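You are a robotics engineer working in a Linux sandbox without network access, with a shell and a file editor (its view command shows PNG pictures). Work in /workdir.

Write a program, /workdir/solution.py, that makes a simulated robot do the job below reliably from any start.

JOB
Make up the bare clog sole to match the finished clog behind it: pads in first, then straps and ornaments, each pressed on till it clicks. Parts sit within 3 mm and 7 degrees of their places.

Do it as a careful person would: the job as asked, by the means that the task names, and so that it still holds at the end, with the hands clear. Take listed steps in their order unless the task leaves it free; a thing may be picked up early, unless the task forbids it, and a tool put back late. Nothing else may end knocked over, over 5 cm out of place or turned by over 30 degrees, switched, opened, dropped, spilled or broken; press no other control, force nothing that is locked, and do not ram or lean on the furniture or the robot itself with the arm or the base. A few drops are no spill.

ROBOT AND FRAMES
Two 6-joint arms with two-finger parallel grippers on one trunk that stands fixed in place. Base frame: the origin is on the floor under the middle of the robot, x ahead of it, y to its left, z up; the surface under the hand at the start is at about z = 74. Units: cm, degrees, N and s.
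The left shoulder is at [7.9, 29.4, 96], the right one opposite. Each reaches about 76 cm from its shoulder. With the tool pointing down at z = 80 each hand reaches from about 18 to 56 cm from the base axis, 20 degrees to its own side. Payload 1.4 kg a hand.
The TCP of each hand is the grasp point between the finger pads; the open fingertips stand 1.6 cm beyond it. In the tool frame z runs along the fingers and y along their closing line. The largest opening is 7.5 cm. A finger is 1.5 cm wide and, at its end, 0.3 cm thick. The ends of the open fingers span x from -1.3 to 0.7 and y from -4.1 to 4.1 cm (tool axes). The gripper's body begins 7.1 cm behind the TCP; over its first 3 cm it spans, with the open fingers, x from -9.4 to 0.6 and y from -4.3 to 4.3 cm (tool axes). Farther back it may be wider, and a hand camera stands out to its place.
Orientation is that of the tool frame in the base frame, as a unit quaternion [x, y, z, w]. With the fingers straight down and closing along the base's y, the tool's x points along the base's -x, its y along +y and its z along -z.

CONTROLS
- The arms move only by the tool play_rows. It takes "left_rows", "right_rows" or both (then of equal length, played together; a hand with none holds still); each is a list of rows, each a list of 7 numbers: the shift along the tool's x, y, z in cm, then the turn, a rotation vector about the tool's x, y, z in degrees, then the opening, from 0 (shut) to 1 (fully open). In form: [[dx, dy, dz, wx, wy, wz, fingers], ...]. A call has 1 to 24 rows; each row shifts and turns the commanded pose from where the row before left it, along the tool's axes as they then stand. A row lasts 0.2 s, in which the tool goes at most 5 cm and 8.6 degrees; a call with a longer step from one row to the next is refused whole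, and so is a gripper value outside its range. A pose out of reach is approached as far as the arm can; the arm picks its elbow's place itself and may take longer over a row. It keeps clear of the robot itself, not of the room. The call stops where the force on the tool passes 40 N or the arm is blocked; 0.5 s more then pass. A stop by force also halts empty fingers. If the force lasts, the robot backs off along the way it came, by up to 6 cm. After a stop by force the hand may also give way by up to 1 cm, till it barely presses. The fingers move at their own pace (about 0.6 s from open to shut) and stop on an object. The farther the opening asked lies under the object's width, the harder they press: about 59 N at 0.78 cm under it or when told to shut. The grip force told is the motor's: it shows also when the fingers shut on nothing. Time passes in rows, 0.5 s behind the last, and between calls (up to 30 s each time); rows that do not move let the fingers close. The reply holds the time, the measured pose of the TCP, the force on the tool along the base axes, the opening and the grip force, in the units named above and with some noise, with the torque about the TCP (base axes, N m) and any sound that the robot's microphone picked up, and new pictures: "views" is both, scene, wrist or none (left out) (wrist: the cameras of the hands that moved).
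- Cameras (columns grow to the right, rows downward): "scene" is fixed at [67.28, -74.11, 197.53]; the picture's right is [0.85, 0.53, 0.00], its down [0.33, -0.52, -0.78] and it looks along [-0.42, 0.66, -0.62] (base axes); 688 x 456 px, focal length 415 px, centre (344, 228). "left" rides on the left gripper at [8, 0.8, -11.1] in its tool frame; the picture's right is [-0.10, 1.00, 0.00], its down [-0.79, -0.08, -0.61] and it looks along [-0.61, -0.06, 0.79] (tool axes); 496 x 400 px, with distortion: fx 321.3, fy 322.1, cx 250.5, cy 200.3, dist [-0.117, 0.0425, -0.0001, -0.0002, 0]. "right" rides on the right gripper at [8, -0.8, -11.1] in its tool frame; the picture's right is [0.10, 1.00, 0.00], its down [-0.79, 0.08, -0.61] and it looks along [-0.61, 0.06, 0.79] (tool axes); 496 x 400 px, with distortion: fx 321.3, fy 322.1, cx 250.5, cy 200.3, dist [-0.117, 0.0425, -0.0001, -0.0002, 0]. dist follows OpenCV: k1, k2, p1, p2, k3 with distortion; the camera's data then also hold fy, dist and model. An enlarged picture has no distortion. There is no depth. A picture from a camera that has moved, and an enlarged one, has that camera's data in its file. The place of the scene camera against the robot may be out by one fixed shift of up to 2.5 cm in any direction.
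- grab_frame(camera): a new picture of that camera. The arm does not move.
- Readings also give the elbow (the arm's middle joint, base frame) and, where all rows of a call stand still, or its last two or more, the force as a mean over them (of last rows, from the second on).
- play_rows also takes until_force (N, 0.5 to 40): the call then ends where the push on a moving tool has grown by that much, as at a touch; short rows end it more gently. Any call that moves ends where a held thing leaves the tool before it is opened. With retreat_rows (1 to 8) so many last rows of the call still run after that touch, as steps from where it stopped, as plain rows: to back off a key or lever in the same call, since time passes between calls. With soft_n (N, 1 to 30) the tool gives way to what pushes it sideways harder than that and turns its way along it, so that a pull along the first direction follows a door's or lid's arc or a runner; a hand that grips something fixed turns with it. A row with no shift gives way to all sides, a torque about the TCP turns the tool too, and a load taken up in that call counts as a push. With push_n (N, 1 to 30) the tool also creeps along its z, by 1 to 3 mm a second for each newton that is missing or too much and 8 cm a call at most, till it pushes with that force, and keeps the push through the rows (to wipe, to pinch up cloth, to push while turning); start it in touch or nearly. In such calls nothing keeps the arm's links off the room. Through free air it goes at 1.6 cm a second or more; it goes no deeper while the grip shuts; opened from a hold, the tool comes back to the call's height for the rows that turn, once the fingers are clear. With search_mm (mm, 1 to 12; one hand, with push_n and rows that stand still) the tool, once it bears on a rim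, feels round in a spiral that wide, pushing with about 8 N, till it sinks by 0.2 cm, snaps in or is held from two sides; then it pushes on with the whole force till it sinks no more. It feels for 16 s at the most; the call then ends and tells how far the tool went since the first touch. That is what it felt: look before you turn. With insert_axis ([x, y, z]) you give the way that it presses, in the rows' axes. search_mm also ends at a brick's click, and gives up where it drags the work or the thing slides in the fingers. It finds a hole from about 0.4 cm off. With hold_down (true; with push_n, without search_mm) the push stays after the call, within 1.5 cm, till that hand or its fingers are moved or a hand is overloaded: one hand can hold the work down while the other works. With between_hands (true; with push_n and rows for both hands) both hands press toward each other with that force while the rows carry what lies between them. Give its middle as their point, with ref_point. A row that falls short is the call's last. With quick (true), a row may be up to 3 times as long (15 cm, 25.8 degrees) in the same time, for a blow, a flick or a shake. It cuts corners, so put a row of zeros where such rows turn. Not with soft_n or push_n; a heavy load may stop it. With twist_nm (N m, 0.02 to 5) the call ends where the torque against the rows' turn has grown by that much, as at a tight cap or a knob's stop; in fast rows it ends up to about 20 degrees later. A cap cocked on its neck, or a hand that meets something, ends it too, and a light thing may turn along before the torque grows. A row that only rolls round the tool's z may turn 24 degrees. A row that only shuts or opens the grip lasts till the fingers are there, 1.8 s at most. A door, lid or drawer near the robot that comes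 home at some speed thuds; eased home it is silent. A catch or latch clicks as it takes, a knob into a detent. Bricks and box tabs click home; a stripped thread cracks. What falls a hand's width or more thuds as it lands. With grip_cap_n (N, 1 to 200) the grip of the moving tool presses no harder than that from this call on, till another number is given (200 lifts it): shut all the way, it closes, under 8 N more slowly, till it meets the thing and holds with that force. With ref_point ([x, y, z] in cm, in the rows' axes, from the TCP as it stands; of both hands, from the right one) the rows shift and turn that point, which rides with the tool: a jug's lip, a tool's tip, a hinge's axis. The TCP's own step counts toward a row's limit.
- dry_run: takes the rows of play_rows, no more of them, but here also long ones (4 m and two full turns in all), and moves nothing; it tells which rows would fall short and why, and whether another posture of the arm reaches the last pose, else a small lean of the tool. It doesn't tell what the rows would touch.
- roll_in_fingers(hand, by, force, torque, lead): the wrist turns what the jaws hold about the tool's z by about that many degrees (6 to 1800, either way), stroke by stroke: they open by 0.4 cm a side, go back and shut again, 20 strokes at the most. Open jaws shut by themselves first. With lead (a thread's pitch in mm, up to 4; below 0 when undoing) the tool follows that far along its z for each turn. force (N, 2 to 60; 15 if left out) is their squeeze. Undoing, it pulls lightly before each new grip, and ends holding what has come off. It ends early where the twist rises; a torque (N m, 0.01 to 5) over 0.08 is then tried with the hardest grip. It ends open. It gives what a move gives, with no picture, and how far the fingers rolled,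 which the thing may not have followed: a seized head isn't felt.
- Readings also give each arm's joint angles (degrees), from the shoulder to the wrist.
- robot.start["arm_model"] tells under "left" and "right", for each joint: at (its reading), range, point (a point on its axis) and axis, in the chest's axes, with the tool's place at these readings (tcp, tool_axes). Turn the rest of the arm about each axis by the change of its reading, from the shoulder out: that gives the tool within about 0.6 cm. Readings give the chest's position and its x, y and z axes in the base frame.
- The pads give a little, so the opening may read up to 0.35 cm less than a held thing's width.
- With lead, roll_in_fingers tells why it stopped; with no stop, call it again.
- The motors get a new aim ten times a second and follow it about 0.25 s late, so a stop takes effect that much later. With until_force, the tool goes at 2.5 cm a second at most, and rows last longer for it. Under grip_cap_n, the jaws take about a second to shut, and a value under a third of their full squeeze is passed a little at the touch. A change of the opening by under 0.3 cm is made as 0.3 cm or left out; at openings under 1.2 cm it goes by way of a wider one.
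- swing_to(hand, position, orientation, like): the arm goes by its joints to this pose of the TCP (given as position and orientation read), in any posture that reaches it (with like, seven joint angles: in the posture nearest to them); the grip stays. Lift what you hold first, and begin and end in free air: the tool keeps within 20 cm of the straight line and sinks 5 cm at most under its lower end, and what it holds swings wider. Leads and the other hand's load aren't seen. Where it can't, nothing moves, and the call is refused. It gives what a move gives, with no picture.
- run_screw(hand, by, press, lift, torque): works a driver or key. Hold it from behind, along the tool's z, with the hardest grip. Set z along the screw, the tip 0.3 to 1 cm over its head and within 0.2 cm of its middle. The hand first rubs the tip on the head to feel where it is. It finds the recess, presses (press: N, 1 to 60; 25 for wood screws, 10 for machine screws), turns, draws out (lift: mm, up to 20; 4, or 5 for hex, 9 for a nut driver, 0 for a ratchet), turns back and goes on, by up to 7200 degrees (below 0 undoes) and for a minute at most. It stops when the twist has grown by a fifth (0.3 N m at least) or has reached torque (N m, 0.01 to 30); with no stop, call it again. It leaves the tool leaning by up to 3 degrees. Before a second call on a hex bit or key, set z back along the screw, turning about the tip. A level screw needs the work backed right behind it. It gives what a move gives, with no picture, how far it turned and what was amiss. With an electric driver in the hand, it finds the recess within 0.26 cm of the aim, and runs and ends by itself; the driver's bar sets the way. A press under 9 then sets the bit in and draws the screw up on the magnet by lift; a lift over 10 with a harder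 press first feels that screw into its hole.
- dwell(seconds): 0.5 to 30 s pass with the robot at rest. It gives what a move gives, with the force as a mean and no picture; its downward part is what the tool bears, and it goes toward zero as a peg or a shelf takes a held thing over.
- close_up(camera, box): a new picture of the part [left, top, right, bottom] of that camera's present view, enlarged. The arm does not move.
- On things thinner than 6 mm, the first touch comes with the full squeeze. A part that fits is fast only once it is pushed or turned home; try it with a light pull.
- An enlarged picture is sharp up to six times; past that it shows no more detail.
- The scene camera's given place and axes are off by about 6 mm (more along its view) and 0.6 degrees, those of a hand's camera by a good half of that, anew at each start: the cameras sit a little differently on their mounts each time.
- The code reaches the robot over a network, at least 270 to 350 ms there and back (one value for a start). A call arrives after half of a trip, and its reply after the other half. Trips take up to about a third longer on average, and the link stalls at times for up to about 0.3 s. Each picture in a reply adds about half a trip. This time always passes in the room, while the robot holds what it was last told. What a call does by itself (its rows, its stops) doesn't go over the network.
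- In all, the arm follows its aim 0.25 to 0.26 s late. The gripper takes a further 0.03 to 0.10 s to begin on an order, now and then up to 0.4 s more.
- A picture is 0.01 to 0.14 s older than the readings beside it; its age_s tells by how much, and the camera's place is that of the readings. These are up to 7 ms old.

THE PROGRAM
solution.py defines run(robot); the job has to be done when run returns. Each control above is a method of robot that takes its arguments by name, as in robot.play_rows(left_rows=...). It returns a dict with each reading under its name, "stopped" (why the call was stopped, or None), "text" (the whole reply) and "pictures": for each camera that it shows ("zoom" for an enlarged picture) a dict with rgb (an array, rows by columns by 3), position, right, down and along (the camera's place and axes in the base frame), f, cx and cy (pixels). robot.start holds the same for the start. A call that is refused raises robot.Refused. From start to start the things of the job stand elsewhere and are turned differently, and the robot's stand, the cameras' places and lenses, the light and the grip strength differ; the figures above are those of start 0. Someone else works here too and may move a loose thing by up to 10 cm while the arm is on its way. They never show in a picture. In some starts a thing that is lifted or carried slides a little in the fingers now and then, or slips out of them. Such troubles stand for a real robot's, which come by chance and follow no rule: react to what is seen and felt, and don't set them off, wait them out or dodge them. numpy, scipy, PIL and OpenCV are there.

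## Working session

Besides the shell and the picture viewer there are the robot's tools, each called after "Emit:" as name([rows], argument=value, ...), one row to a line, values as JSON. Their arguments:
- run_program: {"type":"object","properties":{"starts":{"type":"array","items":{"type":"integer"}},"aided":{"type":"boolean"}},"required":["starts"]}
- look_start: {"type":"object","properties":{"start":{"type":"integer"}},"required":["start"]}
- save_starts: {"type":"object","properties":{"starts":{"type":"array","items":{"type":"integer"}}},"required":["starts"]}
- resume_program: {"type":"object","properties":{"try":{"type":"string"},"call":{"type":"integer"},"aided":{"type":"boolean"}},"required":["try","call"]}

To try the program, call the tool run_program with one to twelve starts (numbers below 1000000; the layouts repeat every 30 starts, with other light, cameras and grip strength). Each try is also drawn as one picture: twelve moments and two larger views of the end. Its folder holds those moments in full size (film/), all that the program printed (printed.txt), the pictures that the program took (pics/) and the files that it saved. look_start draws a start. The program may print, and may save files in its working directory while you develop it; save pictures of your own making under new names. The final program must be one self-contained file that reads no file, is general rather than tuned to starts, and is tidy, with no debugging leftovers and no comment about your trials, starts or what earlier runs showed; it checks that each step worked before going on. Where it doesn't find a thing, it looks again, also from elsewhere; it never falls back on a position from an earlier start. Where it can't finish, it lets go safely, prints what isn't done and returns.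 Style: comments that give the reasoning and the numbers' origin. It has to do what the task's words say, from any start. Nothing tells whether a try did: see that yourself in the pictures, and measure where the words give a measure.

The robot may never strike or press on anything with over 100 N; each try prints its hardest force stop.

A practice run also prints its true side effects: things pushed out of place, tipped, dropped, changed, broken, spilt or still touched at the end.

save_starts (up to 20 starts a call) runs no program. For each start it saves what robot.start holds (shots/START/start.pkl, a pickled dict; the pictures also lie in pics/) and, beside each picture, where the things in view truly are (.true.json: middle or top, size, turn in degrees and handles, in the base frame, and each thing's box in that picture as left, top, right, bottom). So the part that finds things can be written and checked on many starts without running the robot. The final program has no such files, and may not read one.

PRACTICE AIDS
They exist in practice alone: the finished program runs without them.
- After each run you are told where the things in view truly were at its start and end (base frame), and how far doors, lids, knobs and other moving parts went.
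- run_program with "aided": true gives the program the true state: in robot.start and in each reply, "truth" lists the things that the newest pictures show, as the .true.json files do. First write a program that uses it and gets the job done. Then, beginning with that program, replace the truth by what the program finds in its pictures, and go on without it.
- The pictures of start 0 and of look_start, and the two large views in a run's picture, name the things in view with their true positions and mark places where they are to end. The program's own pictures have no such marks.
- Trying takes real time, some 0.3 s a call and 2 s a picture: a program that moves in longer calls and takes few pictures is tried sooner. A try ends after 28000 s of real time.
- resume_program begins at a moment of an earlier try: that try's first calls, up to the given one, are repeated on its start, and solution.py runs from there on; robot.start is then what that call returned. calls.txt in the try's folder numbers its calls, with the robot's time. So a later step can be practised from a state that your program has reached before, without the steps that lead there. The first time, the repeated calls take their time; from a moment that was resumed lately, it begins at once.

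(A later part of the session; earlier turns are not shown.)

```bash
cd /workdir && cp -r src src_050 && ./build.sh && awk 'length>120' solution.py; grep -n -i -E "debug|trial|start [0-9]|run [0-9]|truth|open\(|pickle|imwrite|TODO|DEV" solution.py; python3 -m pyflakes solution.py 2>&1 | head; wc -l solution.py; cat src/b_vision.py src/e_find.py | grep -E '^\s*(#|""")|  # ' | cut -c1-140
```

```text
968:        self.play([self.aim] * 5, opening)      # they take 0.6 s, and may start 0.4 s late
python3.13: No module named pyflakes
2131 solution.py
# ----------------------------------------------------------------------------- pictures
    """One picture with its lens. Points are given in the camera's frame (right, down, along)."""
        r2 = np.minimum((flat ** 2).sum(-1, keepdims=True), 1.5)   # the lens model ends at the corners
        """Centres of the small pale specks in the picture: the straps' stitches."""
    """Bilinear samples of an image at an array of pixels of any shape."""
    """How much pixels look like a material, 0 to 1.
    """
    else:       # the dark grey fingers
    """Where, along each outward normal, the material ends: offsets in pixels, and which were found.
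    """
    """A closed surface through a stack of rings, for outlines and for what it hides."""
        # Each edge: its two points, then the two faces that meet in it.
        """An outline drawn up through (height, scale) levels."""
        """Points on the outline every 5 pixels: on the solid, in the picture, and their outward normals."""
    """What a picture says about a model: points on it, each seen so far off along a direction."""
        self.seat = np.eye(4)    # while a seated part adds its cues to the sole's: its place there
        self.floor = -np.inf     # below this height a seated part is inside the sole
        """An edge of a level face; `outward` lies in the face and points away from its material."""
        """Stitches: each takes the nearest speck, and fixes both image axes."""
        """For each cue: by how many pixels the model misses it, its noise, and how a step of the model changes that."""
    """A model's pose, refined from a guess on one picture or more.
    """
                # Cauchy weights drop false edges; a wide search makes all of them less certain.
# ----------------------------------------------------------------------------- finding things
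WORK_AREA = np.array([(12.0, -42.0), (88.0, 60.0)])      # what the two arms can reach of the bench
    """Refine a thing's pose from a guess in the base frame. The fit's `place` is the result there.
    """
    """Find the sole anywhere in a picture: match its shape from above, then fit the best matches."""
        for flip in (1, -1):     # wood inside and mat around count for it, their opposites against it
            on_bench = fit.place[2, 3] < guess[2, 3] + 0.6 * RISER[2]      # and so not the finished clog
    """Where the picture has a colour, with stitches filled in and thin fringes taken away."""
    """As fit_near. `merit` also asks that the colour just fills the outline; `shown` is the share in sight."""
    """A part's pose in its seat's frame, or None if it isn't near. A strap may lean by up to 30 degrees."""
    # An empty seat scores under 0.3. More is asked of a pad, since no click vouches for it.
    """The best fit of a part resting at height `floor` to a patch of its colour, or None.
    """
    """Likely places of a part resting at height `floor`, best first. Known things (`others`) are left out."""
```

Emit:
run_program(starts=[300,301,303,304,306,308,309,312,314,316,318,319])

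```text
start 300: the program ran to its end; ended at 984 s after 642 calls; force stops 0; side effects: none; picture: runs/051_start300/film.png
truly, at the start (base frame, cm): bare clog sole middle [45.8, 13.5, 75.7], turned -10.0 degrees; round clog pad middle [58.7, -0.8, 74.4], turned -137.0 degrees; long clog pad middle [46.4, -9.4, 74.4], turned -95.0 degrees; yellow clog strap middle [55.4, 28.0, 76.2], turned -60.0 degrees; brass ornament middle [43.0, 3.9, 74.4], turned -127.0 degrees; red clog strap middle [44.7, 34.5, 76.8], turned -86.0 degrees; flower ornament middle [37.0, 2.9, 74.4], turned -54.0 degrees; blue clog strap middle [41.3, 27.7, 77.4], turned -69.0 degrees; brass ornament middle [39.5, -7.8, 74.4], turned -108.0 degrees; knob rose middle [49.3, -37.0, 74.4], turned -90.0 degrees
truly, at the end (base frame, cm): bare clog sole middle [45.8, 13.5, 75.7], turned -9.0 degrees; round clog pad middle [37.8, 14.8, 77.2], turned -9.0 degrees; long clog pad middle [50.9, 12.8, 77.2], turned 170.0 degrees; yellow clog strap middle [54.3, 12.3, 78.6], turned 170.0 degrees; brass ornament middle [46.8, 13.2, 83.1], turned -132.0 degrees; red clog strap middle [50.6, 12.8, 79.2], turned 170.0 degrees; flower ornament middle [50.6, 12.8, 81.9], turned -10.0 degrees; blue clog strap middle [46.8, 13.2, 79.8], turned 170.0 degrees; brass ornament middle [54.3, 12.3, 80.8], turned -56.0 degrees; keyhole shield middle [48.8, -43.0, 74.4], turned -90.0 degrees; knob rose middle [49.3, -37.0, 74.4], turned -90.0 degrees; latch bolt middle [55.4, -44.2, 74.9], turned -90.0 degrees; red tape gun middle [50.7, 59.2, 76.9], turned 5.0 degrees; dead bolt middle [61.3, -45.7, 75.2], turned -90.0 degrees
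The clog is made up.

start 301: the program ran to its end; ended at 907 s after 599 calls; force stops 0; side effects: none; picture: runs/051_start301/film.png
truly, at the start (base frame, cm): bare clog sole middle [47.3, 17.7, 75.7], turned 84.0 degrees; round clog pad middle [37.1, 7.6, 74.4], turned -87.0 degrees; long clog pad middle [30.4, 4.1, 74.4], turned -77.0 degrees; yellow clog strap middle [58.3, 35.0, 76.2], turned -113.0 degrees; brass ornament middle [30.7, 18.0, 74.4], turned -82.0 degrees; red clog strap middle [49.7, 43.5, 76.8], turned -51.0 degrees; flower ornament middle [41.3, 1.1, 74.4], turned 4.0 degrees; blue clog strap middle [37.7, 37.7, 77.4], turned -121.0 degrees; brass ornament middle [36.1, 0.5, 74.4], turned -118.0 degrees; knob rose middle [44.3, -37.0, 74.4], turned -90.0 degrees; red tape gun middle [45.7, 59.2, 76.9], turned 5.0 degrees; finished clog middle [67.8, 15.5, 82.8], turned -90.0 degrees
truly, at the end (base frame, cm): bare clog sole middle [47.3, 17.7, 75.7], turned 84.0 degrees; round clog pad middle [46.6, 9.8, 77.2], turned -96.0 degrees; long clog pad middle [47.7, 23.0, 77.2], turned -96.0 degrees; yellow clog strap middle [47.9, 26.3, 78.6], turned -96.0 degrees; brass ornament middle [47.9, 26.3, 80.8], turned 12.0 degrees; red clog strap middle [47.7, 22.5, 79.2], turned -96.0 degrees; flower ornament middle [47.7, 22.5, 81.9], turned 84.0 degrees; blue clog strap middle [47.5, 18.7, 79.8], turned -96.0 degrees; brass ornament middle [47.5, 18.7, 83.1], turned -154.0 degrees; keyhole shield middle [43.8, -43.0, 74.4], turned -90.0 degrees; knob rose middle [44.3, -37.0, 74.4], turned -90.0 degrees; latch follower middle [44.3, -49.2, 75.1], turned -90.0 degrees; latch bolt middle [50.4, -44.3, 74.9],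 turned -90.0 degrees; red tape gun middle [45.7, 59.2, 76.9], turned 5.0 degrees; dead bolt middle [56.3, -45.8, 75.2], turned -90.0 degrees; snib slide middle [62.0, -38.7, 75.0], turned -90.0 degrees
truly, parts that move: small brown carton back top flap turns from 90 (shut) to 0 (open) degrees: 0 at the start, 0 to 0 on the way, 0 at the end; small brown carton back wall turns from 90 (shut) to 0 (open) degrees: 178 at the start, 178 to 178 on the way, 178 at the end; small brown carton right top flap turns from 90 (shut) to 0 (open) degrees: -0 at the start, -0 to -0 on the way, -0 at the end; small brown carton right wall turns from 90 (shut) to 0 (open) degrees: 2 at the start, 2 to 2 on the way, 2 at the end
The brass ornament: it was not where it had been seen.
The clog is made up.

start 303: the program ran to its end; ended at 881 s after 585 calls; force stops 0; side effects: none; picture: runs/051_start303/film.png
truly, at the start (base frame, cm): bare clog sole middle [49.9, 17.8, 75.7], turned -83.0 degrees; round clog pad middle [56.8, -7.8, 74.4], turned -98.0 degrees; long clog pad middle [45.8, 0.1, 74.4], turned -92.0 degrees; yellow clog strap middle [54.4, 34.9, 76.2], turned -85.0 degrees; brass ornament middle [34.2, 9.1, 74.4], turned -104.0 degrees; red clog strap middle [52.9, 44.4, 76.8], turned -85.0 degrees; flower ornament middle [35.0, -0.1, 74.4], turned -67.0 degrees; blue clog strap middle [35.2, 25.7, 77.4], turned -87.0 degrees; brass ornament middle [47.9, -8.9, 74.4], turned -80.0 degrees; latch follower middle [49.3, -49.2, 75.1], turned -90.0 degrees; keyhole shield middle [48.8, -43.0, 74.4], turned -90.0 degrees; knob rose middle [49.3, -37.0, 74.4], turned -90.0 degrees; latch bolt middle [55.4, -44.2, 74.9], turned -90.0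 degrees; dead bolt middle [61.3, -45.7, 75.2], turned -90.0 degrees; finished clog middle [72.8, 15.5, 82.8], turned -90.0 degrees; pattern riser middle [72.8, 15.5, 76.0], turned -90.0 degrees
truly, at the end (base frame, cm): bare clog sole middle [49.9, 17.8, 75.7], turned -83.0 degrees; round clog pad middle [48.9, 25.6, 77.2], turned 97.0 degrees; long clog pad middle [50.8, 12.7, 77.2], turned -83.0 degrees; yellow clog strap middle [51.2, 9.3, 78.6], turned -83.0 degrees; brass ornament middle [49.9, 16.8, 83.1], turned -156.0 degrees; red clog strap middle [50.5, 13.0, 79.2], turned -83.0 degrees; flower ornament middle [50.5, 13.0, 81.9], turned -143.0 degrees; blue clog strap middle [49.9, 16.8, 79.8], turned -83.0 degrees; brass ornament middle [51.2, 9.3, 80.8], turned -97.0 degrees; keyhole shield middle [48.8, -43.0, 74.4], turned -90.0 degrees; latch follower middle [49.3, -49.2, 75.1], turned -90.0 degrees; knob rose middle [49.3, -37.0, 74.4], turned -90.0 degrees; latch bolt middle [55.4, -44.2, 74.9], turned -90.0 degrees; red tape gun middle [50.7, 59.2, 76.9], turned 5.0 degrees; dead bolt middle [61.3, -45.7, 75.2], turned -90.0 degrees
truly, parts that move: small brown carton back wall turns from 90 (shut) to 0 (open) degrees: 178 at the start, 178 to 178 on the way, 178 at the end; small brown carton back top flap turns from 90 (shut) to 0 (open) degrees: 0 at the start, 0 to 0 on the way, 0 at the end; small brown carton back bottom flap turns from 90 (shut) to 0 (open) degrees: 0 at the start, 0 to 0 on the way, 0 at the end
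The clog is made up.

start 304: the program ran to its end; ended at 962 s after 609 calls; force stops 0; side effects: none; picture: runs/051_start304/film.png
truly, at the start (base frame, cm): bare clog sole middle [55.9, 17.5, 75.7], turned -85.0 degrees; round clog pad middle [57.9, -6.0, 74.4], turned -111.0 degrees; long clog pad middle [46.3, -1.5, 74.4], turned -55.0 degrees; yellow clog strap middle [56.1, 36.3, 76.2], turned -72.0 degrees; brass ornament middle [45.2, 9.5, 74.4], turned -122.0 degrees; red clog strap middle [48.4, 44.8, 76.8], turned -84.0 degrees; flower ornament middle [38.9, 3.0, 74.4], turned -125.0 degrees; blue clog strap middle [40.5, 36.7, 75.0], turned -135.0 degrees; brass ornament middle [43.0, -11.4, 74.4], turned -119.0 degrees; knob rose middle [49.3, -37.0, 74.4], turned -90.0 degrees; finished clog middle [72.8, 15.5, 82.8], turned -90.0 degrees; keyhole shield middle [48.8, -43.0, 74.4], turned -90.0 degrees; pattern riser middle [72.8, 15.5, 76.0], turned -90.0 degrees
truly, at the end (base frame, cm): bare clog sole middle [55.8, 17.5, 75.7], turned -85.0 degrees; round clog pad middle [55.1, 25.5, 77.2], turned -87.0 degrees; long clog pad middle [56.3, 12.3, 77.2], turned -85.0 degrees; yellow clog strap middle [56.8, 9.0, 78.6], turned -85.0 degrees; brass ornament middle [55.8, 16.5, 83.1], turned -133.0 degrees; red clog strap middle [56.3, 12.8, 79.2], turned -85.0 degrees; flower ornament middle [56.3, 12.8, 81.9], turned -145.0 degrees; blue clog strap middle [55.8, 16.5, 79.8], turned -85.0 degrees; brass ornament middle [56.8, 9.0, 80.8], turned -98.0 degrees; keyhole shield middle [48.8, -43.0, 74.4], turned -90.0 degrees; latch follower middle [49.3, -49.2, 75.1], turned -90.0 degrees; knob rose middle [49.3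, -37.0, 74.4], turned -90.0 degrees; latch bolt middle [55.4, -44.3, 74.9], turned -90.0 degrees; red tape gun middle [50.7, 59.2, 76.9], turned 5.0 degrees; dead bolt middle [61.3, -45.8, 75.2], turned -90.0 degrees
truly, parts that move: small brown carton right bottom flap turns from 90 (shut) to 0 (open) degrees: -0 at the start, -0 to -0 on the way, -0 at the end; small brown carton back wall turns from 90 (shut) to 0 (open) degrees: 178 at the start, 178 to 178 on the way, 178 at the end; small brown carton back bottom flap turns from 90 (shut) to 0 (open) degrees: 0 at the start, 0 to 0 on the way, 0 at the end; small brown carton back top flap turns from 90 (shut) to 0 (open) degrees: 0 at the start, 0 to 0 on the way, 0 at the end
The round pad: it was not where it had been seen.
The clog is made up.

start 306: the program ran to its end; ended at 1129 s after 724 calls; force stops 0; side effects: none; picture: runs/051_start306/film.png
truly, at the start (base frame, cm): bare clog sole middle [49.4, 8.7, 75.7], turned -104.0 degrees; round clog pad middle [55.0, -9.9, 74.4], turned -94.0 degrees; long clog pad middle [41.4, -9.7, 74.4], turned -78.0 degrees; yellow clog strap middle [40.3, 28.9, 76.2], turned -99.0 degrees; brass ornament middle [31.9, 2.2, 74.4], turned 171.0 degrees; red clog strap middle [39.5, 37.3, 75.0], turned 43.0 degrees; flower ornament middle [37.8, 1.3, 74.4], turned 82.0 degrees; blue clog strap middle [31.3, 23.8, 77.4], turned -103.0 degrees; brass ornament middle [41.2, -16.0, 74.4], turned -71.0 degrees; knob rose middle [44.3, -42.0, 74.4], turned -90.0 degrees; keyhole shield middle [43.8, -48.0, 74.4], turned -90.0 degrees
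truly, at the end (base frame, cm): bare clog sole middle [49.4, 8.7, 75.7], turned -104.0 degrees; round clog pad middle [51.2, 16.5, 77.2], turned -103.0 degrees; long clog pad middle [48.4, 3.6, 77.2], turned -104.0 degrees; yellow clog strap middle [47.6, 0.2, 78.6], turned -104.0 degrees; brass ornament middle [49.0, 7.7, 83.1], turned 164.0 degrees; red clog strap middle [48.3, 4.0, 79.2], turned 77.0 degrees; flower ornament middle [48.3, 4.0, 81.9], turned -104.0 degrees; blue clog strap middle [49.0, 7.7, 79.8], turned -103.0 degrees; brass ornament middle [47.6, 0.2, 80.8], turned -13.0 degrees; knob rose middle [44.3, -42.0, 74.4], turned -90.0 degrees; keyhole shield middle [43.8, -48.0, 74.4], turned -90.0 degrees; latch follower middle [44.3, -54.2, 75.1], turned -90.0 degrees; red tape gun middle [45.7, 54.2, 76.9], turned 5.0 degrees; latch bolt middle [50.4, -49.3, 74.9], turned -90.0 degrees; dead bolt middle [56.3, -50.8, 75.2], turned -90.0 degrees; small brown carton right bottom flap middle [34.1, 74.5, 74.4], turned to -0.0 degrees (shut 90.0, open 0.0)
truly, parts that move: small brown carton right bottom flap turns from 90 (shut) to 0 (open) degrees: -0 at the start, -0 to -0 on the way, -0 at the end; small brown carton back bottom flap turns from 90 (shut) to 0 (open) degrees: 0 at the start, 0 to 0 on the way, 0 at the end; small brown carton right wall turns from 90 (shut) to 0 (open) degrees: 2 at the start, 2 to 2 on the way, 2 at the end; small brown carton right top flap turns from 90 (shut) to 0 (open) degrees: -0 at the start, -0 to -0 on the way, -0 at the end
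The red strap: the way down is no longer free.
The brass ornament: it was not where it had been seen.
The clog is made up.

start 308: the program ran to its end; ended at 4595 s after 3475 calls; force stops 0; side effects: none; picture: runs/051_start308/film.png
truly, at the start (base frame, cm): bare clog sole middle [46.9, 16.5, 75.7], turned -90.0 degrees; round clog pad middle [61.2, 0.3, 74.4], turned -111.0 degrees; long clog pad middle [47.0, -8.4, 74.4], turned -72.0 degrees; yellow clog strap middle [58.8, 27.0, 76.2], turned -89.0 degrees; brass ornament middle [34.8, 12.0, 74.4], turned -82.0 degrees; red clog strap middle [56.5, 45.0, 75.0], turned 169.0 degrees; flower ornament middle [35.9, -0.2, 74.4], turned 18.0 degrees; blue clog strap middle [42.4, 39.8, 75.0], turned 71.0 degrees; brass ornament middle [40.4, -7.1, 74.4], turned -66.0 degrees; knob rose middle [49.3, -37.0, 74.4], turned -90.0 degrees; keyhole shield middle [48.8, -43.0, 74.4], turned -90.0 degrees; finished clog middle [72.8, 15.5, 82.8], turned -90.0 degrees; pattern riser middle [72.8, 15.5, 76.0], turned -90.0 degrees; red tape gun middle [50.7, 59.2, 76.9], turned 5.0 degrees
truly, at the end (base frame, cm): bare clog sole middle [46.9, 16.4, 75.7], turned -89.0 degrees; round clog pad middle [46.8, 24.5, 77.2], turned -89.0 degrees; long clog pad middle [47.3, 11.2, 77.2], turned -89.0 degrees; yellow clog strap middle [47.2, 7.8, 78.6], turned -89.0 degrees; brass ornament middle [36.1, 19.7, 74.4], turned 150.0 degrees; red clog strap middle [47.0, 11.6, 79.2], turned 90.0 degrees; flower ornament middle [47.0, 11.6, 81.9], turned -28.0 degrees; blue clog strap middle [46.8, 15.4, 79.8], turned -90.0 degrees; keyhole shield middle [48.8, -43.0, 74.4], turned -90.0 degrees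; latch follower middle [49.3, -49.2, 75.1], turned -90.0 degrees; knob rose middle [49.3, -37.0, 74.4], turned -90.0 degrees; latch bolt middle [55.4, -44.3, 74.9], turned -90.0 degrees; red tape gun middle [50.7, 59.2, 76.9], turned 5.0 degrees; dead bolt middle [61.3, -45.8, 75.2], turned -90.0 degrees
truly, parts that move: small brown carton back wall turns from 90 (shut) to 0 (open) degrees: 178 at the start, 178 to 178 on the way, 178 at the end; small brown carton back top flap turns from 90 (shut) to 0 (open) degrees: 0 at the start, 0 to 0 on the way, 0 at the end; small brown carton back bottom flap turns from 90 (shut) to 0 (open) degrees: 0 at the start, 0 to 0 on the way, 0 at the end; small brown carton right wall turns from 90 (shut) to 0 (open) degrees: 2 at the start, 2 to 2 on the way, 2 at the end
The blue strap: it slipped out of the fingers.
The brass ornament: it slipped out of the fingers.
The brass ornament: it didn't go into its hole.
The brass ornament: it didn't go into its hole.
The brass ornament: it didn't go into its hole.
The brass ornament: it didn't go into its hole.
The brass ornament: it didn't go into its hole.
The brass ornament: it didn't go into its hole.
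The brass ornament: it didn't go into its hole.
The brass ornament: it didn't go into its hole.
The brass ornament: it didn't go into its hole.
The brass ornament: it didn't go into its hole.
The brass ornament: it didn't go into its hole.
The brass ornament: it didn't click.
The brass ornament: it didn't go into its hole.
The brass ornament: it didn't go into its hole.
The brass ornament: it didn't go into its hole.
The brass ornament: it didn't go into its hole.
The brass ornament: it didn't go into its hole.
The brass ornament: it didn't go into its hole.
The brass ornament: it didn't go into its hole.
The brass ornament is given up.
Not done: brass ornament.

start 309: the program ran to its end; ended at 1046 s after 643 calls; force stops 0; side effects: none; picture: runs/051_start309/film.png
truly, at the start (base frame, cm): bare clog sole middle [40.1, 7.0, 75.7], turned 11.0 degrees; round clog pad middle [56.2, -15.2, 74.4], turned -66.0 degrees; long clog pad middle [37.6, -5.4, 74.4], turned -59.0 degrees; yellow clog strap middle [40.7, 19.9, 76.2], turned -100.0 degrees; brass ornament middle [43.6, -4.1, 74.4], turned -92.0 degrees; red clog strap middle [58.5, 32.4, 76.8], turned -59.0 degrees; flower ornament middle [47.4, -19.5, 74.4], turned -103.0 degrees; blue clog strap middle [40.3, 26.3, 77.4], turned -81.0 degrees; brass ornament middle [36.1, -17.6, 74.4], turned -110.0 degrees; red tape gun middle [45.7, 49.2, 76.9], turned 5.0 degrees; small brown carton right bottom flap middle [34.1, 69.5, 74.4], turned to -0.0 degrees (shut 90.0, open 0.0); small brown carton back bottom flap middle [33.7, 73.0, 75.1], turned to 0.0 degrees (shut 90.0, open 0.0); small brown carton right wall middle [42.3, 69.5, 74.4], turned to 2.0 degrees (shut 90.0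, open 0.0); small brown carton back wall middle [42.3, 73.0, 75.1], turned to 178.0 degrees (shut 90.0, open 0.0); small brown carton right top flap middle [50.6, 69.5, 74.4], turned to -0.0 degrees (shut 90.0, open 0.0); knob rose middle [44.3, -47.0, 74.4], turned -90.0 degrees
truly, at the end (base frame, cm): bare clog sole middle [40.1, 7.1, 75.7], turned 11.0 degrees; round clog pad middle [32.2, 5.4, 77.2], turned 9.0 degrees; long clog pad middle [45.0, 8.2, 77.2], turned 10.0 degrees; yellow clog strap middle [48.5, 8.9, 78.6], turned -170.0 degrees; brass ornament middle [41.1, 7.1, 83.1], turned 24.0 degrees; red clog strap middle [44.8, 8.0, 79.2], turned -170.0 degrees; flower ornament middle [44.8, 8.0, 81.9], turned -49.0 degrees; blue clog strap middle [41.1, 7.1, 79.8], turned -169.0 degrees; brass ornament middle [48.5, 8.9, 80.8], turned -62.0 degrees; red tape gun middle [45.7, 49.2, 76.9], turned 5.0 degrees; keyhole shield middle [43.8, -53.0, 74.4], turned -90.0 degrees; latch follower middle [44.3, -59.2, 75.1], turned -90.0 degrees; latch bolt middle [50.4, -54.3, 74.9], turned -90.0 degrees; small brown carton back bottom flap middle [33.7, 73.0, 75.1], turned to 0.0 degrees (shut 90.0, open 0.0); dead bolt middle [56.3, -55.8, 75.2], turned -90.0 degrees; small brown carton back wall middle [42.3, 73.0, 75.1], turned to 178.0 degrees (shut 90.0, open 0.0)
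truly, parts that move: small brown carton right bottom flap turns from 90 (shut) to 0 (open) degrees: -0 at the start, -0 to -0 on the way, -0 at the end; small brown carton back bottom flap turns from 90 (shut) to 0 (open) degrees: 0 at the start, 0 to 0 on the way, 0 at the end; small brown carton right wall turns from 90 (shut) to 0 (open) degrees: 2 at the start, 2 to 2 on the way, 2 at the end; small brown carton back wall turns from 90 (shut) to 0 (open) degrees: 178 at the start, 178 to 178 on the way, 178 at the end; small brown carton right top flap turns from 90 (shut) to 0 (open) degrees: -0 at the start, -0 to -0 on the way, -0 at the end; small brown carton back top flap turns from 90 (shut) to 0 (open) degrees: 0 at the start, 0 to 0 on the way, 0 at the end
The round pad: it was not where it had been seen.
The clog is made up.

start 312: the program ran to its end; ended at 928 s after 578 calls; force stops 0; side effects: none; picture: runs/051_start312/film.png
truly, at the start (base frame, cm): bare clog sole middle [49.5, 16.1, 75.7], turned -72.0 degrees; round clog pad middle [52.9, -2.8, 74.4], turned -65.0 degrees; long clog pad middle [43.3, -4.0, 74.4], turned -84.0 degrees; yellow clog strap middle [43.4, 33.1, 76.2], turned -95.0 degrees; brass ornament middle [28.0, 13.0, 74.4], turned -90.0 degrees; red clog strap middle [52.0, 38.3, 76.8], turned -82.0 degrees; flower ornament middle [33.6, 7.7, 74.4], turned 131.0 degrees; blue clog strap middle [35.0, 32.1, 77.4], turned -117.0 degrees; brass ornament middle [38.3, -9.2, 74.4], turned 126.0 degrees; knob rose middle [44.3, -37.0, 74.4], turned -90.0 degrees; finished clog middle [67.8, 15.5, 82.8], turned -90.0 degrees; pattern riser middle [67.8, 15.5, 76.0], turned -90.0 degrees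; keyhole shield middle [43.8, -43.0, 74.4], turned -90.0 degrees; latch bolt middle [50.4, -44.3, 74.9], turned -90.0 degrees
truly, at the end (base frame, cm): bare clog sole middle [49.5, 16.1, 75.7], turned -72.0 degrees; round clog pad middle [46.8, 23.7, 77.2], turned -72.0 degrees; long clog pad middle [51.4, 11.2, 77.2], turned -72.0 degrees; yellow clog strap middle [52.3, 8.0, 78.6], turned -72.0 degrees; brass ornament middle [52.3, 8.0, 80.8], turned -88.0 degrees; red clog strap middle [51.0, 11.6, 79.2], turned -72.0 degrees; flower ornament middle [51.0, 11.6, 81.9], turned 108.0 degrees; blue clog strap middle [49.6, 15.1, 79.8], turned -72.0 degrees; brass ornament middle [49.6, 15.1, 83.1], turned 146.0 degrees; keyhole shield middle [43.8, -43.0, 74.4], turned -90.0 degrees; latch follower middle [44.3, -49.2, 75.1], turned -90.0 degrees; knob rose middle [44.3, -37.0, 74.4], turned -90.0 degrees; latch bolt middle [50.4, -44.3, 74.9], turned -90.0 degrees; red tape gun middle [45.7, 59.2, 76.9], turned 5.0 degrees; dead bolt middle [56.3, -45.8, 75.2], turned -90.0 degrees; snib slide middle [62.0, -38.7, 75.0], turned -90.0 degrees
truly, parts that move: small brown carton right bottom flap turns from 90 (shut) to 0 (open) degrees: -0 at the start, -0 to -0 on the way, -0 at the end
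The clog is made up.

start 314: the program ran to its end; ended at 945 s after 601 calls; force stops 0; side effects: none; picture: runs/051_start314/film.png
truly, at the start (base frame, cm): bare clog sole middle [50.2, 14.4, 75.7], turned -93.0 degrees; round clog pad middle [41.7, -9.2, 74.4], turned -67.0 degrees; long clog pad middle [34.4, 7.3, 74.4], turned -70.0 degrees; yellow clog strap middle [38.5, 37.5, 75.0], turned -145.0 degrees; brass ornament middle [28.1, 16.3, 74.4], turned -59.0 degrees; red clog strap middle [52.5, 42.3, 76.8], turned -95.0 degrees; flower ornament middle [36.9, -2.4, 74.4], turned -92.0 degrees; blue clog strap middle [34.6, 26.7, 77.4], turned -62.0 degrees; brass ornament middle [28.3, -10.4, 74.4], turned -50.0 degrees; knob rose middle [44.3, -37.0, 74.4], turned -90.0 degrees; finished clog middle [67.8, 15.5, 82.8], turned -90.0 degrees
truly, at the end (base frame, cm): bare clog sole middle [50.2, 14.4, 75.7], turned -93.0 degrees; round clog pad middle [50.5, 22.3, 77.2], turned 87.0 degrees; long clog pad middle [50.2, 9.2, 77.2], turned -92.0 degrees; yellow clog strap middle [50.0, 5.8, 78.6], turned 87.0 degrees; brass ornament middle [50.0, 13.4, 83.1], turned -104.0 degrees; red clog strap middle [50.0, 9.6, 79.2], turned -93.0 degrees; flower ornament middle [50.0, 9.6, 81.9], turned -153.0 degrees; blue clog strap middle [50.0, 13.4, 79.8], turned -93.0 degrees; brass ornament middle [50.0, 5.8, 80.8], turned -110.0 degrees; keyhole shield middle [43.8, -43.0, 74.4], turned -90.0 degrees; latch follower middle [44.3, -49.2, 75.1], turned -90.0 degrees; knob rose middle [44.3, -37.0, 74.4], turned -90.0 degrees; latch bolt middle [50.4, -44.2, 74.9], turned -90.0 degrees; red tape gun middle [45.7, 59.2,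 76.9], turned 5.0 degrees; dead bolt middle [56.3, -45.7, 75.2], turned -90.0 degrees; snib slide middle [62.0, -38.7, 75.0], turned -90.0 degrees
truly, parts that move: small brown carton right bottom flap turns from 90 (shut) to 0 (open) degrees: -0 at the start, -0 to -0 on the way, -0 at the end; small brown carton right wall turns from 90 (shut) to 0 (open) degrees: 2 at the start, 2 to 2 on the way, 2 at the end
The clog is made up.

start 316: the program ran to its end; ended at 1072 s after 657 calls; force stops 0; side effects: none; picture: runs/051_start316/film.png
truly, at the start (base frame, cm): bare clog sole middle [36.0, 7.2, 75.7], turned -74.0 degrees; round clog pad middle [38.9, -16.4, 74.4], turned -89.0 degrees; long clog pad middle [30.3, -17.5, 74.4], turned -71.0 degrees; yellow clog strap middle [40.2, 28.7, 76.2], turned -75.0 degrees; red clog strap middle [52.6, 30.4, 76.8], turned -84.0 degrees; flower ornament middle [32.3, -10.8, 74.4], turned -91.0 degrees; blue clog strap middle [25.6, 27.4, 75.0], turned -102.0 degrees; knob rose middle [34.3, -47.0, 74.4], turned -90.0 degrees; keyhole shield middle [33.8, -53.0, 74.4], turned -90.0 degrees; latch bolt middle [40.4, -54.3, 74.9], turned -90.0 degrees; finished clog middle [57.8, 5.5, 82.8], turned -90.0 degrees; snib slide middle [52.0, -48.7, 75.0], turned -90.0 degrees; dead bolt middle [46.3, -55.8, 75.2], turned -90.0 degrees; pattern riser middle [57.8, 5.5, 76.0], turned -90.0 degrees; thumb nut middle [57.8, -50.0, 74.6], turned -90.0 degrees
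truly, at the end (base frame, cm): bare clog sole middle [36.0, 7.2, 75.7], turned -74.0 degrees; round clog pad middle [33.5, 14.9, 77.2], turned -76.0 degrees; long clog pad middle [37.5, 2.3, 77.2], turned -74.0 degrees; yellow clog strap middle [38.5, -1.0, 78.6], turned -74.0 degrees; brass ornament middle [36.1, 6.2, 83.1], turned -174.0 degrees; red clog strap middle [37.3, 2.7, 79.2], turned -74.0 degrees; flower ornament middle [37.3, 2.7, 81.9], turned -14.0 degrees; blue clog strap middle [36.1, 6.2, 79.8], turned 106.0 degrees; brass ornament middle [38.5, -1.0, 80.8], turned -88.0 degrees; knob rose middle [34.3, -47.0, 74.4], turned -90.0 degrees; red tape gun middle [35.7, 49.2, 76.9], turned 5.0 degrees; keyhole shield middle [33.8, -53.0, 74.4], turned -90.0 degrees; latch follower middle [34.3, -59.2, 75.1], turned -90.0 degrees; latch bolt middle [40.4, -54.3, 74.9], turned -90.0 degrees; dead bolt middle [46.3, -55.8, 75.2], turned -90.0 degrees; snib slide middle [52.0, -48.7, 75.0], turned -90.0 degrees
truly, parts that move: small brown carton back bottom flap turns from 90 (shut) to 0 (open) degrees: 0 at the start, 0 to 0 on the way, 0 at the end; small brown carton back wall turns from 90 (shut) to 0 (open) degrees: 178 at the start, 178 to 178 on the way, 178 at the end; small brown carton back top flap turns from 90 (shut) to 0 (open) degrees: 0 at the start, 0 to 0 on the way, 0 at the end; small brown carton right bottom flap turns from 90 (shut) to 0 (open) degrees: -0 at the start, -0 to -0 on the way, -0 at the end; small brown carton right wall turns from 90 (shut) to 0 (open) degrees: 2 at the start, 2 to 2 on the way, 2 at the end; small brown carton right top flap turns from 90 (shut) to 0 (open) degrees: -0 at the start, -0 to -0 on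 the way, -0 at the end
The long pad: it was not where it had been seen.
The clog is made up.

start 318: the program ran to its end; ended at 996 s after 653 calls; force stops 0; side effects: none; picture: runs/051_start318/film.png
truly, at the start (base frame, cm): bare clog sole middle [51.5, 2.4, 75.7], turned -73.0 degrees; round clog pad middle [62.7, -18.8, 74.4], turned -89.0 degrees; long clog pad middle [37.7, -6.5, 74.4], turned -174.0 degrees; yellow clog strap middle [52.3, 19.1, 76.2], turned -105.0 degrees; brass ornament middle [35.7, 0.0, 74.4], turned -93.0 degrees; red clog strap middle [64.6, 27.2, 76.8], turned -116.0 degrees; flower ornament middle [45.3, -21.6, 74.4], turned -76.0 degrees; blue clog strap middle [35.5, 19.2, 77.4], turned -110.0 degrees; brass ornament middle [46.9, -26.5, 74.4], turned 164.0 degrees; red tape gun middle [50.7, 44.2, 76.9], turned 5.0 degrees; small brown carton right bottom flap middle [39.1, 64.5, 74.4], turned to -0.0 degrees (shut 90.0, open 0.0); small brown carton back bottom flap middle [38.7, 68.0, 75.1], turned to 0.0 degrees (shut 90.0, open 0.0); small brown carton right wall middle [47.3, 64.5, 74.4], turned to 2.0 degrees (shut 90.0, open 0.0); knob rose middle [49.3, -52.0, 74.4], turned -90.0 degrees; small brown carton back wall middle [47.3, 68.0, 75.1], turned to 178.0 degrees (shut 90.0, open 0.0); keyhole shield middle [48.8, -58.0, 74.4], turned -90.0 degrees
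truly, at the end (base frame, cm): bare clog sole middle [51.5, 2.3, 75.7], turned -73.0 degrees; round clog pad middle [49.2, 9.8, 77.2], turned -75.0 degrees; long clog pad middle [53.3, -2.5, 77.2], turned 107.0 degrees; yellow clog strap middle [54.3, -5.8, 78.6], turned -73.0 degrees; brass ornament middle [51.7, 1.3, 83.1], turned -89.0 degrees; red clog strap middle [53.0, -2.3, 79.2], turned -73.0 degrees; flower ornament middle [53.0, -2.3, 81.9], turned -13.0 degrees; blue clog strap middle [51.7, 1.3, 79.8], turned -73.0 degrees; brass ornament middle [54.3, -5.8, 80.8], turned -175.0 degrees; red tape gun middle [50.7, 44.2, 76.9], turned 5.0 degrees; knob rose middle [49.3, -52.0, 74.4], turned -90.0 degrees; small brown carton right bottom flap middle [39.1, 64.5, 74.4], turned to -0.0 degrees (shut 90.0, open 0.0); keyhole shield middle [48.8, -58.0, 74.4], turned -90.0 degrees; small brown carton back bottom flap middle [38.7, 68.0, 75.1], turned to 0.0 degrees (shut 90.0, open 0.0); latch follower middle [49.3, -64.2, 75.1], turned -90.0 degrees; small brown carton back wall middle [47.3, 68.0, 75.1], turned to 178.0 degrees (shut 90.0, open 0.0)
truly, parts that move: small brown carton right bottom flap turns from 90 (shut) to 0 (open) degrees: -0 at the start, -0 to -0 on the way, -0 at the end; small brown carton back bottom flap turns from 90 (shut) to 0 (open) degrees: 0 at the start, 0 to 0 on the way, 0 at the end; small brown carton right wall turns from 90 (shut) to 0 (open) degrees: 2 at the start, 2 to 2 on the way, 2 at the end; small brown carton back wall turns from 90 (shut) to 0 (open) degrees: 178 at the start, 178 to 178 on the way, 178 at the end; small brown carton right top flap turns from 90 (shut) to 0 (open) degrees: -0 at the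 start, -0 to -0 on the way, -0 at the end; small brown carton back top flap turns from 90 (shut) to 0 (open) degrees: 0 at the start, 0 to 0 on the way, 0 at the end
The clog is made up.

start 319: the program ran to its end; ended at 1557 s after 876 calls; force stops 0; side effects: none; picture: runs/051_start319/film.png
truly, at the start (base frame, cm): bare clog sole middle [53.9, 8.4, 75.7], turned -86.0 degrees; round clog pad middle [51.4, -9.2, 74.4], turned -116.0 degrees; long clog pad middle [65.2, 3.1, 74.4], turned -80.0 degrees; yellow clog strap middle [61.7, 26.2, 76.2], turned -94.0 degrees; brass ornament middle [42.1, 3.2, 74.4], turned -84.0 degrees; red clog strap middle [61.4, 39.3, 76.8], turned -81.0 degrees; flower ornament middle [41.6, -7.5, 74.4], turned -78.0 degrees; blue clog strap middle [42.9, 21.1, 77.4], turned -125.0 degrees; brass ornament middle [45.2, -12.1, 74.4], turned -122.0 degrees; knob rose middle [54.3, -42.0, 74.4], turned -90.0 degrees
truly, at the end (base frame, cm): bare clog sole middle [53.8, 7.0, 75.7], turned -67.0 degrees; round clog pad middle [50.6, 14.3, 77.2], turned 112.0 degrees; long clog pad middle [56.0, 2.2, 77.2], turned -64.0 degrees; yellow clog strap middle [57.3, -0.9, 78.6], turned -68.0 degrees; red clog strap middle [55.7, 2.6, 79.2], turned -67.0 degrees; flower ornament middle [55.7, 2.6, 81.9], turned -8.0 degrees; blue clog strap middle [54.1, 6.0, 79.8], turned -68.0 degrees; brass ornament middle [57.3, -0.9, 80.8], turned -52.0 degrees; knob rose middle [54.3, -42.0, 74.4], turned -90.0 degrees; keyhole shield middle [53.8, -48.0, 74.4], turned -90.0 degrees; latch follower middle [54.3, -54.2, 75.1], turned -90.0 degrees; red tape gun middle [55.7, 54.2, 76.9], turned 5.0 degrees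; latch bolt middle [60.4, -49.3, 74.9], turned -90.0 degrees
truly, parts that move: small brown carton right bottom flap turns from 90 (shut) to 0 (open) degrees: -0 at the start, -0 to -0 on the way, -0 at the end; small brown carton back top flap turns from 90 (shut) to 0 (open) degrees: 0 at the start, 0 to 0 on the way, 0 at the end; small brown carton back wall turns from 90 (shut) to 0 (open) degrees: 178 at the start, 178 to 178 on the way, 178 at the end; small brown carton back bottom flap turns from 90 (shut) to 0 (open) degrees: 0 at the start, 0 to 0 on the way, 0 at the end; small brown carton right wall turns from 90 (shut) to 0 (open) degrees: 2 at the start, 2 to 2 on the way, 2 at the end; small brown carton right top flap turns from 90 (shut) to 0 (open) degrees: -0 at the start, -0 to -0 on the way, -0 at the end
The long pad: it was not where it had been seen.
The long pad: it slipped out of the fingers.
The red strap: it is nowhere to be seen.
The red strap: it is nowhere to be seen.
The red strap: it is nowhere to be seen.
The red strap: it is nowhere to be seen.
The red strap is given up.
Not done: red strap, brass ornament.
```

```bash
cd /workdir; ls runs/051_start308 runs/051_start319; ls runs/051_start308/pics | wc -l; ls runs/051_start319/pics | wc -l; head -5 runs/051_start319/calls.txt | cut -c1-200; cat runs/051_start319/printed.txt; cat raw.py | head -30; cat mont.py
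```

```text
runs/051_start308:
calls.txt
film
film.png
pics
printed.txt
solution.py

runs/051_start319:
calls.txt
film
film.png
pics
printed.txt
solution.py
1996
628
1 3.4 s play_rows
2 6.0 s play_rows
3 7.3 s play_rows
4 10.2 s play_rows
5 11.6 s play_rows
The long pad: it was not where it had been seen.
The long pad: it slipped out of the fingers.
The red strap: it is nowhere to be seen.
The red strap: it is nowhere to be seen.
The red strap: it is nowhere to be seen.
The red strap: it is nowhere to be seen.
The red strap is given up.
Not done: red strap, brass ornament.
"""python3 raw.py RUN a b [a b ...]: commands and readings"""
import sys,io,contextlib
exec(open('/workdir/replay.py').read().split("if __name__")[0])
A=[int(k) for k in sys.argv[2:]]; OUT=[]
def post(r,arm,reply):
    if any(a<=DEV.n<=b for a,b in zip(A[::2],A[1::2])):
        kw=DEV.replies[-1][1]; rows=kw[arm.side+'_rows']
        OUT.append('%d n%d t%.1f pos %s F %s q %s lead %s bias %s gap %.1f'%(DEV.n,len(rows),DEV.t,np.array(reply[arm.side+'_position']),np.round(reply[arm.side+'_wrist_force']).astype(int),np.round(arm.q,1),np.round(arm.aim-arm.q,1),np.round(arm.bias,1)[1:4],arm.gap))
hook(Arm,'read',post)
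with contextlib.redirect_stdout(io.StringIO()): replay(sys.argv[1],max(A))
_print('\n'.join(' '.join(o.split()) for o in OUT))
import sys,cv2,numpy as np
def mont(files,cols,scale=1.0,labels=None):
    ims=[cv2.imread(f) if isinstance(f,str) else f for f in files]
    h=max(i.shape[0] for i in ims);w=max(i.shape[1] for i in ims)
    rows=(len(ims)+cols-1)//cols
    M=np.zeros((rows*h,cols*w,3),np.uint8)
    for k,i in enumerate(ims):
        if i.ndim==2:i=cv2.cvtColor(i,cv2.COLOR_GRAY2BGR)
        i=i.copy()
        if labels: cv2.putText(i,str(labels[k]),(3,16),0,0.55,(255,0,255),2)
        M[k//cols*h:k//cols*h+i.shape[0],k%cols*w:k%cols*w+i.shape[1]]=i
    if scale!=1: M=cv2.resize(M,None,fx=scale,fy=scale,interpolation=cv2.INTER_AREA if scale<1 else cv2.INTER_CUBIC)
    return M
if __name__=='__main__':
    out,cols,scale=sys.argv[1],int(sys.argv[2]),float(sys.argv[3])
    fs=sys.argv[4:]
    cv2.imwrite(out,mont(fs,cols,scale,[f.split('/')[-3][-8:]+' '+f.split('/')[-1][:-4] for f in fs]))
```

View /workdir/runs/051_start319/film.png

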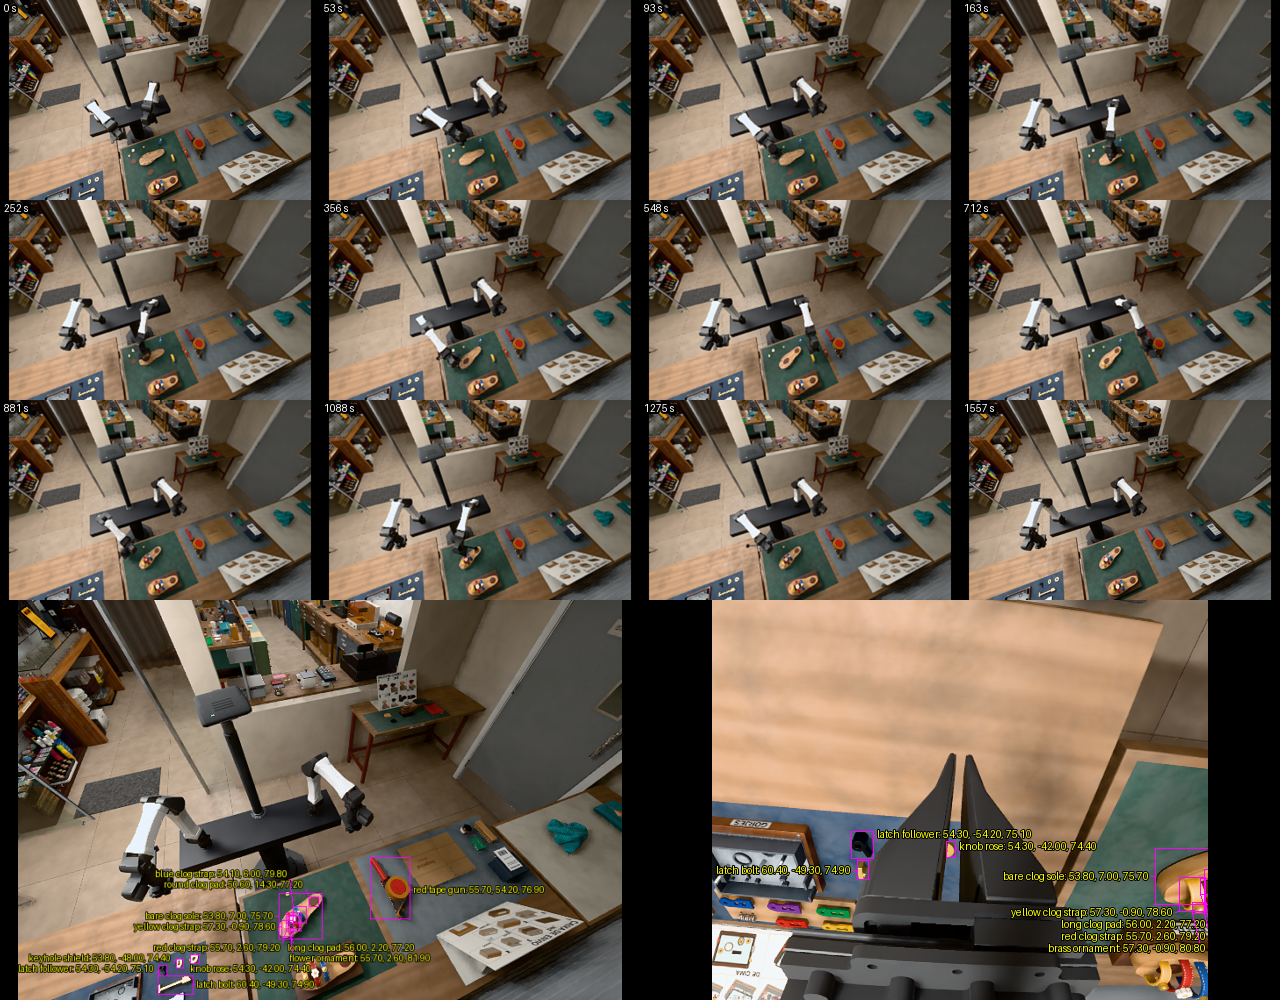

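```bash
cd /workdir && ls runs/051_start319/pics | grep png | tr '\n' ' ' | fold -w 4000 | cut -c1-3200 | sed 's/.png//g' | tail -1 >/dev/null; ls runs/051_start319/pics | grep zoom.png | tr '\n' ' '; echo; cat runs/051_start319/pics/$(ls runs/051_start319/pics | grep zoom.json | tail -1); echo; awk '$4!="play_rows"' runs/051_start319/calls.txt | tail -22 | tr '\n' ';'; sed -n 1,60p src/b_vision.py
```

```text
027_zoom.png 051_zoom.png 058_zoom.png 063_zoom.png 065_zoom.png 066_zoom.png 067_zoom.png 068_zoom.png 069_zoom.png 070_zoom.png 076_zoom.png 080_zoom.png 084_zoom.png 087_zoom.png 095_zoom.png 098_zoom.png 121_zoom.png 125_zoom.png 131_zoom.png 139_zoom.png 146_zoom.png 154_zoom.png 162_zoom.png 169_zoom.png 184_zoom.png 187_zoom.png 192_zoom.png 217_zoom.png 221_zoom.png 226_zoom.png 229_zoom.png 255_zoom.png 278_zoom.png 281_zoom.png 301_zoom.png 305_zoom.png 310_zoom.png 318_zoom.png 327_zoom.png 331_zoom.png 359_zoom.png 362_zoom.png 366_zoom.png 369_zoom.png 378_zoom.png 400_zoom.png 404_zoom.png 423_zoom.png 428_zoom.png 433_zoom.png 440_zoom.png 464_zoom.png 467_zoom.png 479_zoom.png 483_zoom.png 488_zoom.png 495_zoom.png 502_zoom.png 521_zoom.png 524_zoom.png 531_zoom.png 536_zoom.png 541_zoom.png 548_zoom.png 570_zoom.png 573_zoom.png 577_zoom.png 580_zoom.png 597_zoom.png 601_zoom.png 606_zoom.png 613_zoom.png 624_zoom.png 628_zoom.png 631_zoom.png 634_zoom.png 637_zoom.png 640_zoom.png 643_zoom.png 646_zoom.png 651_zoom.png 654_zoom.png 672_zoom.png 676_zoom.png 681_zoom.png 698_zoom.png 701_zoom.png 704_zoom.png 707_zoom.png 710_zoom.png 713_zoom.png 738_zoom.png 741_zoom.png 782_zoom.png 785_zoom.png 816_zoom.png 880_zoom.png 881_zoom.png 929_zoom.png 932_zoom.png 
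{"position": [42.07, 42.29, 99.99], "right": [-0.2008, 0.9795, 0.0139], "down": [0.6245, 0.1171, 0.7722], "along": [0.7548, 0.1638, -0.6352], "f": 620.4, "cx": 57.4, "cy": 415.9, "age_s": 0.043}
589 966.0 s close_up;592 972.6 s close_up;596 985.7 s close_up;599 990.3 s close_up;617 1012.3 s close_up;621 1020.2 s close_up;626 1027.0 s close_up;642 1050.2 s close_up;645 1057.0 s close_up;648 1064.3 s close_up;651 1071.0 s close_up;654 1078.0 s close_up;657 1084.7 s close_up;681 1121.9 s close_up;684 1128.8 s close_up;723 1216.0 s close_up;726 1220.7 s close_up;756 1285.0 s close_up;818 1430.7 s close_up;819 1431.3 s close_up;866 1534.9 s close_up;869 1539.8 s close_up;# ----------------------------------------------------------------------------- pictures


class View:
    """One picture with its lens. Points are given in the camera's frame (right, down, along)."""

    def __init__(self, picture):
        self.rgb = cv2.GaussianBlur(picture["rgb"].astype(np.float32), (0, 0), 0.6)
        self.focal = np.array([picture["f"], picture.get("fy", picture["f"])])
        self.centre = np.array([picture["cx"], picture["cy"]])
        self.k1, self.k2 = picture["dist"][:2] if "dist" in picture else (0.0, 0.0)
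        self.size = np.array(self.rgb.shape[1::-1])
        self.dots = None

    def project(self, points):
        flat = points[..., :2] / np.maximum(points[..., 2:], 1.0)
        r2 = np.minimum((flat ** 2).sum(-1, keepdims=True), 1.5)   # the lens model ends at the corners
        return self.centre + self.focal * flat * (1 + self.k1 * r2 + self.k2 * r2 ** 2)

    def rays(self, pixels):
        seen = flat = (np.asarray(pixels, float) - self.centre) / self.focal
        for _ in range(6):
            r2 = (flat ** 2).sum(-1, keepdims=True)
            flat = seen / (1 + self.k1 * r2 + self.k2 * r2 ** 2)
        return np.concatenate([flat, np.ones_like(flat[..., :1])], -1)

    def holds(self, pixels, margin=4):
        return ((pixels > margin) & (pixels < self.size - 1 - margin)).all(-1)

    def blank(self):
        return np.zeros(self.rgb.shape[:2], np.uint8)

    def bright_dots(self):
        """Centres of the small pale specks in the picture: the straps' stitches."""
        if self.dots is None:
            pale = self.rgb.min(2)
            speck = cv2.morphologyEx(pale, cv2.MORPH_TOPHAT, np.ones((13, 13)))
            half = cv2.dilate(speck, np.ones((7, 7))) / 2
            _, labels, stats, _ = cv2.connectedComponentsWithStats(((speck > half) & (half > 8)).astype(np.uint8))
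            weight = (speck - half + 1).ravel()
            sums = [np.bincount(labels.ravel(), weight * k)[1:]
                    for k in (*np.indices(pale.shape).reshape(2, -1)[::-1], 1)]
            sized = (stats[1:, 4] >= 3) & (stats[1:, 4] < 300)
            self.dots = (np.c_[sums[0], sums[1]] / sums[2][:, None])[sized]
        return self.dots


def sample(image, pixels):
    """Bilinear samples of an image at an array of pixels of any shape."""
    if pixels.size == 0:
        return np.zeros(pixels.shape[:-1] + image.shape[2:], image.dtype)
    grid = pixels.astype(np.float32).reshape(-1, pixels.shape[-2], 2)
    out = cv2.remap(image, grid, None, cv2.INTER_LINEAR, borderMode=cv2.BORDER_REPLICATE)
    return out.reshape(pixels.shape[:-1] + image.shape[2:])


def likeness(colour, rgb):
    """How much pixels look like a material, 0 to 1.

    The tests use differences over the sum of the channels, which shade and exposure leave alone;
```

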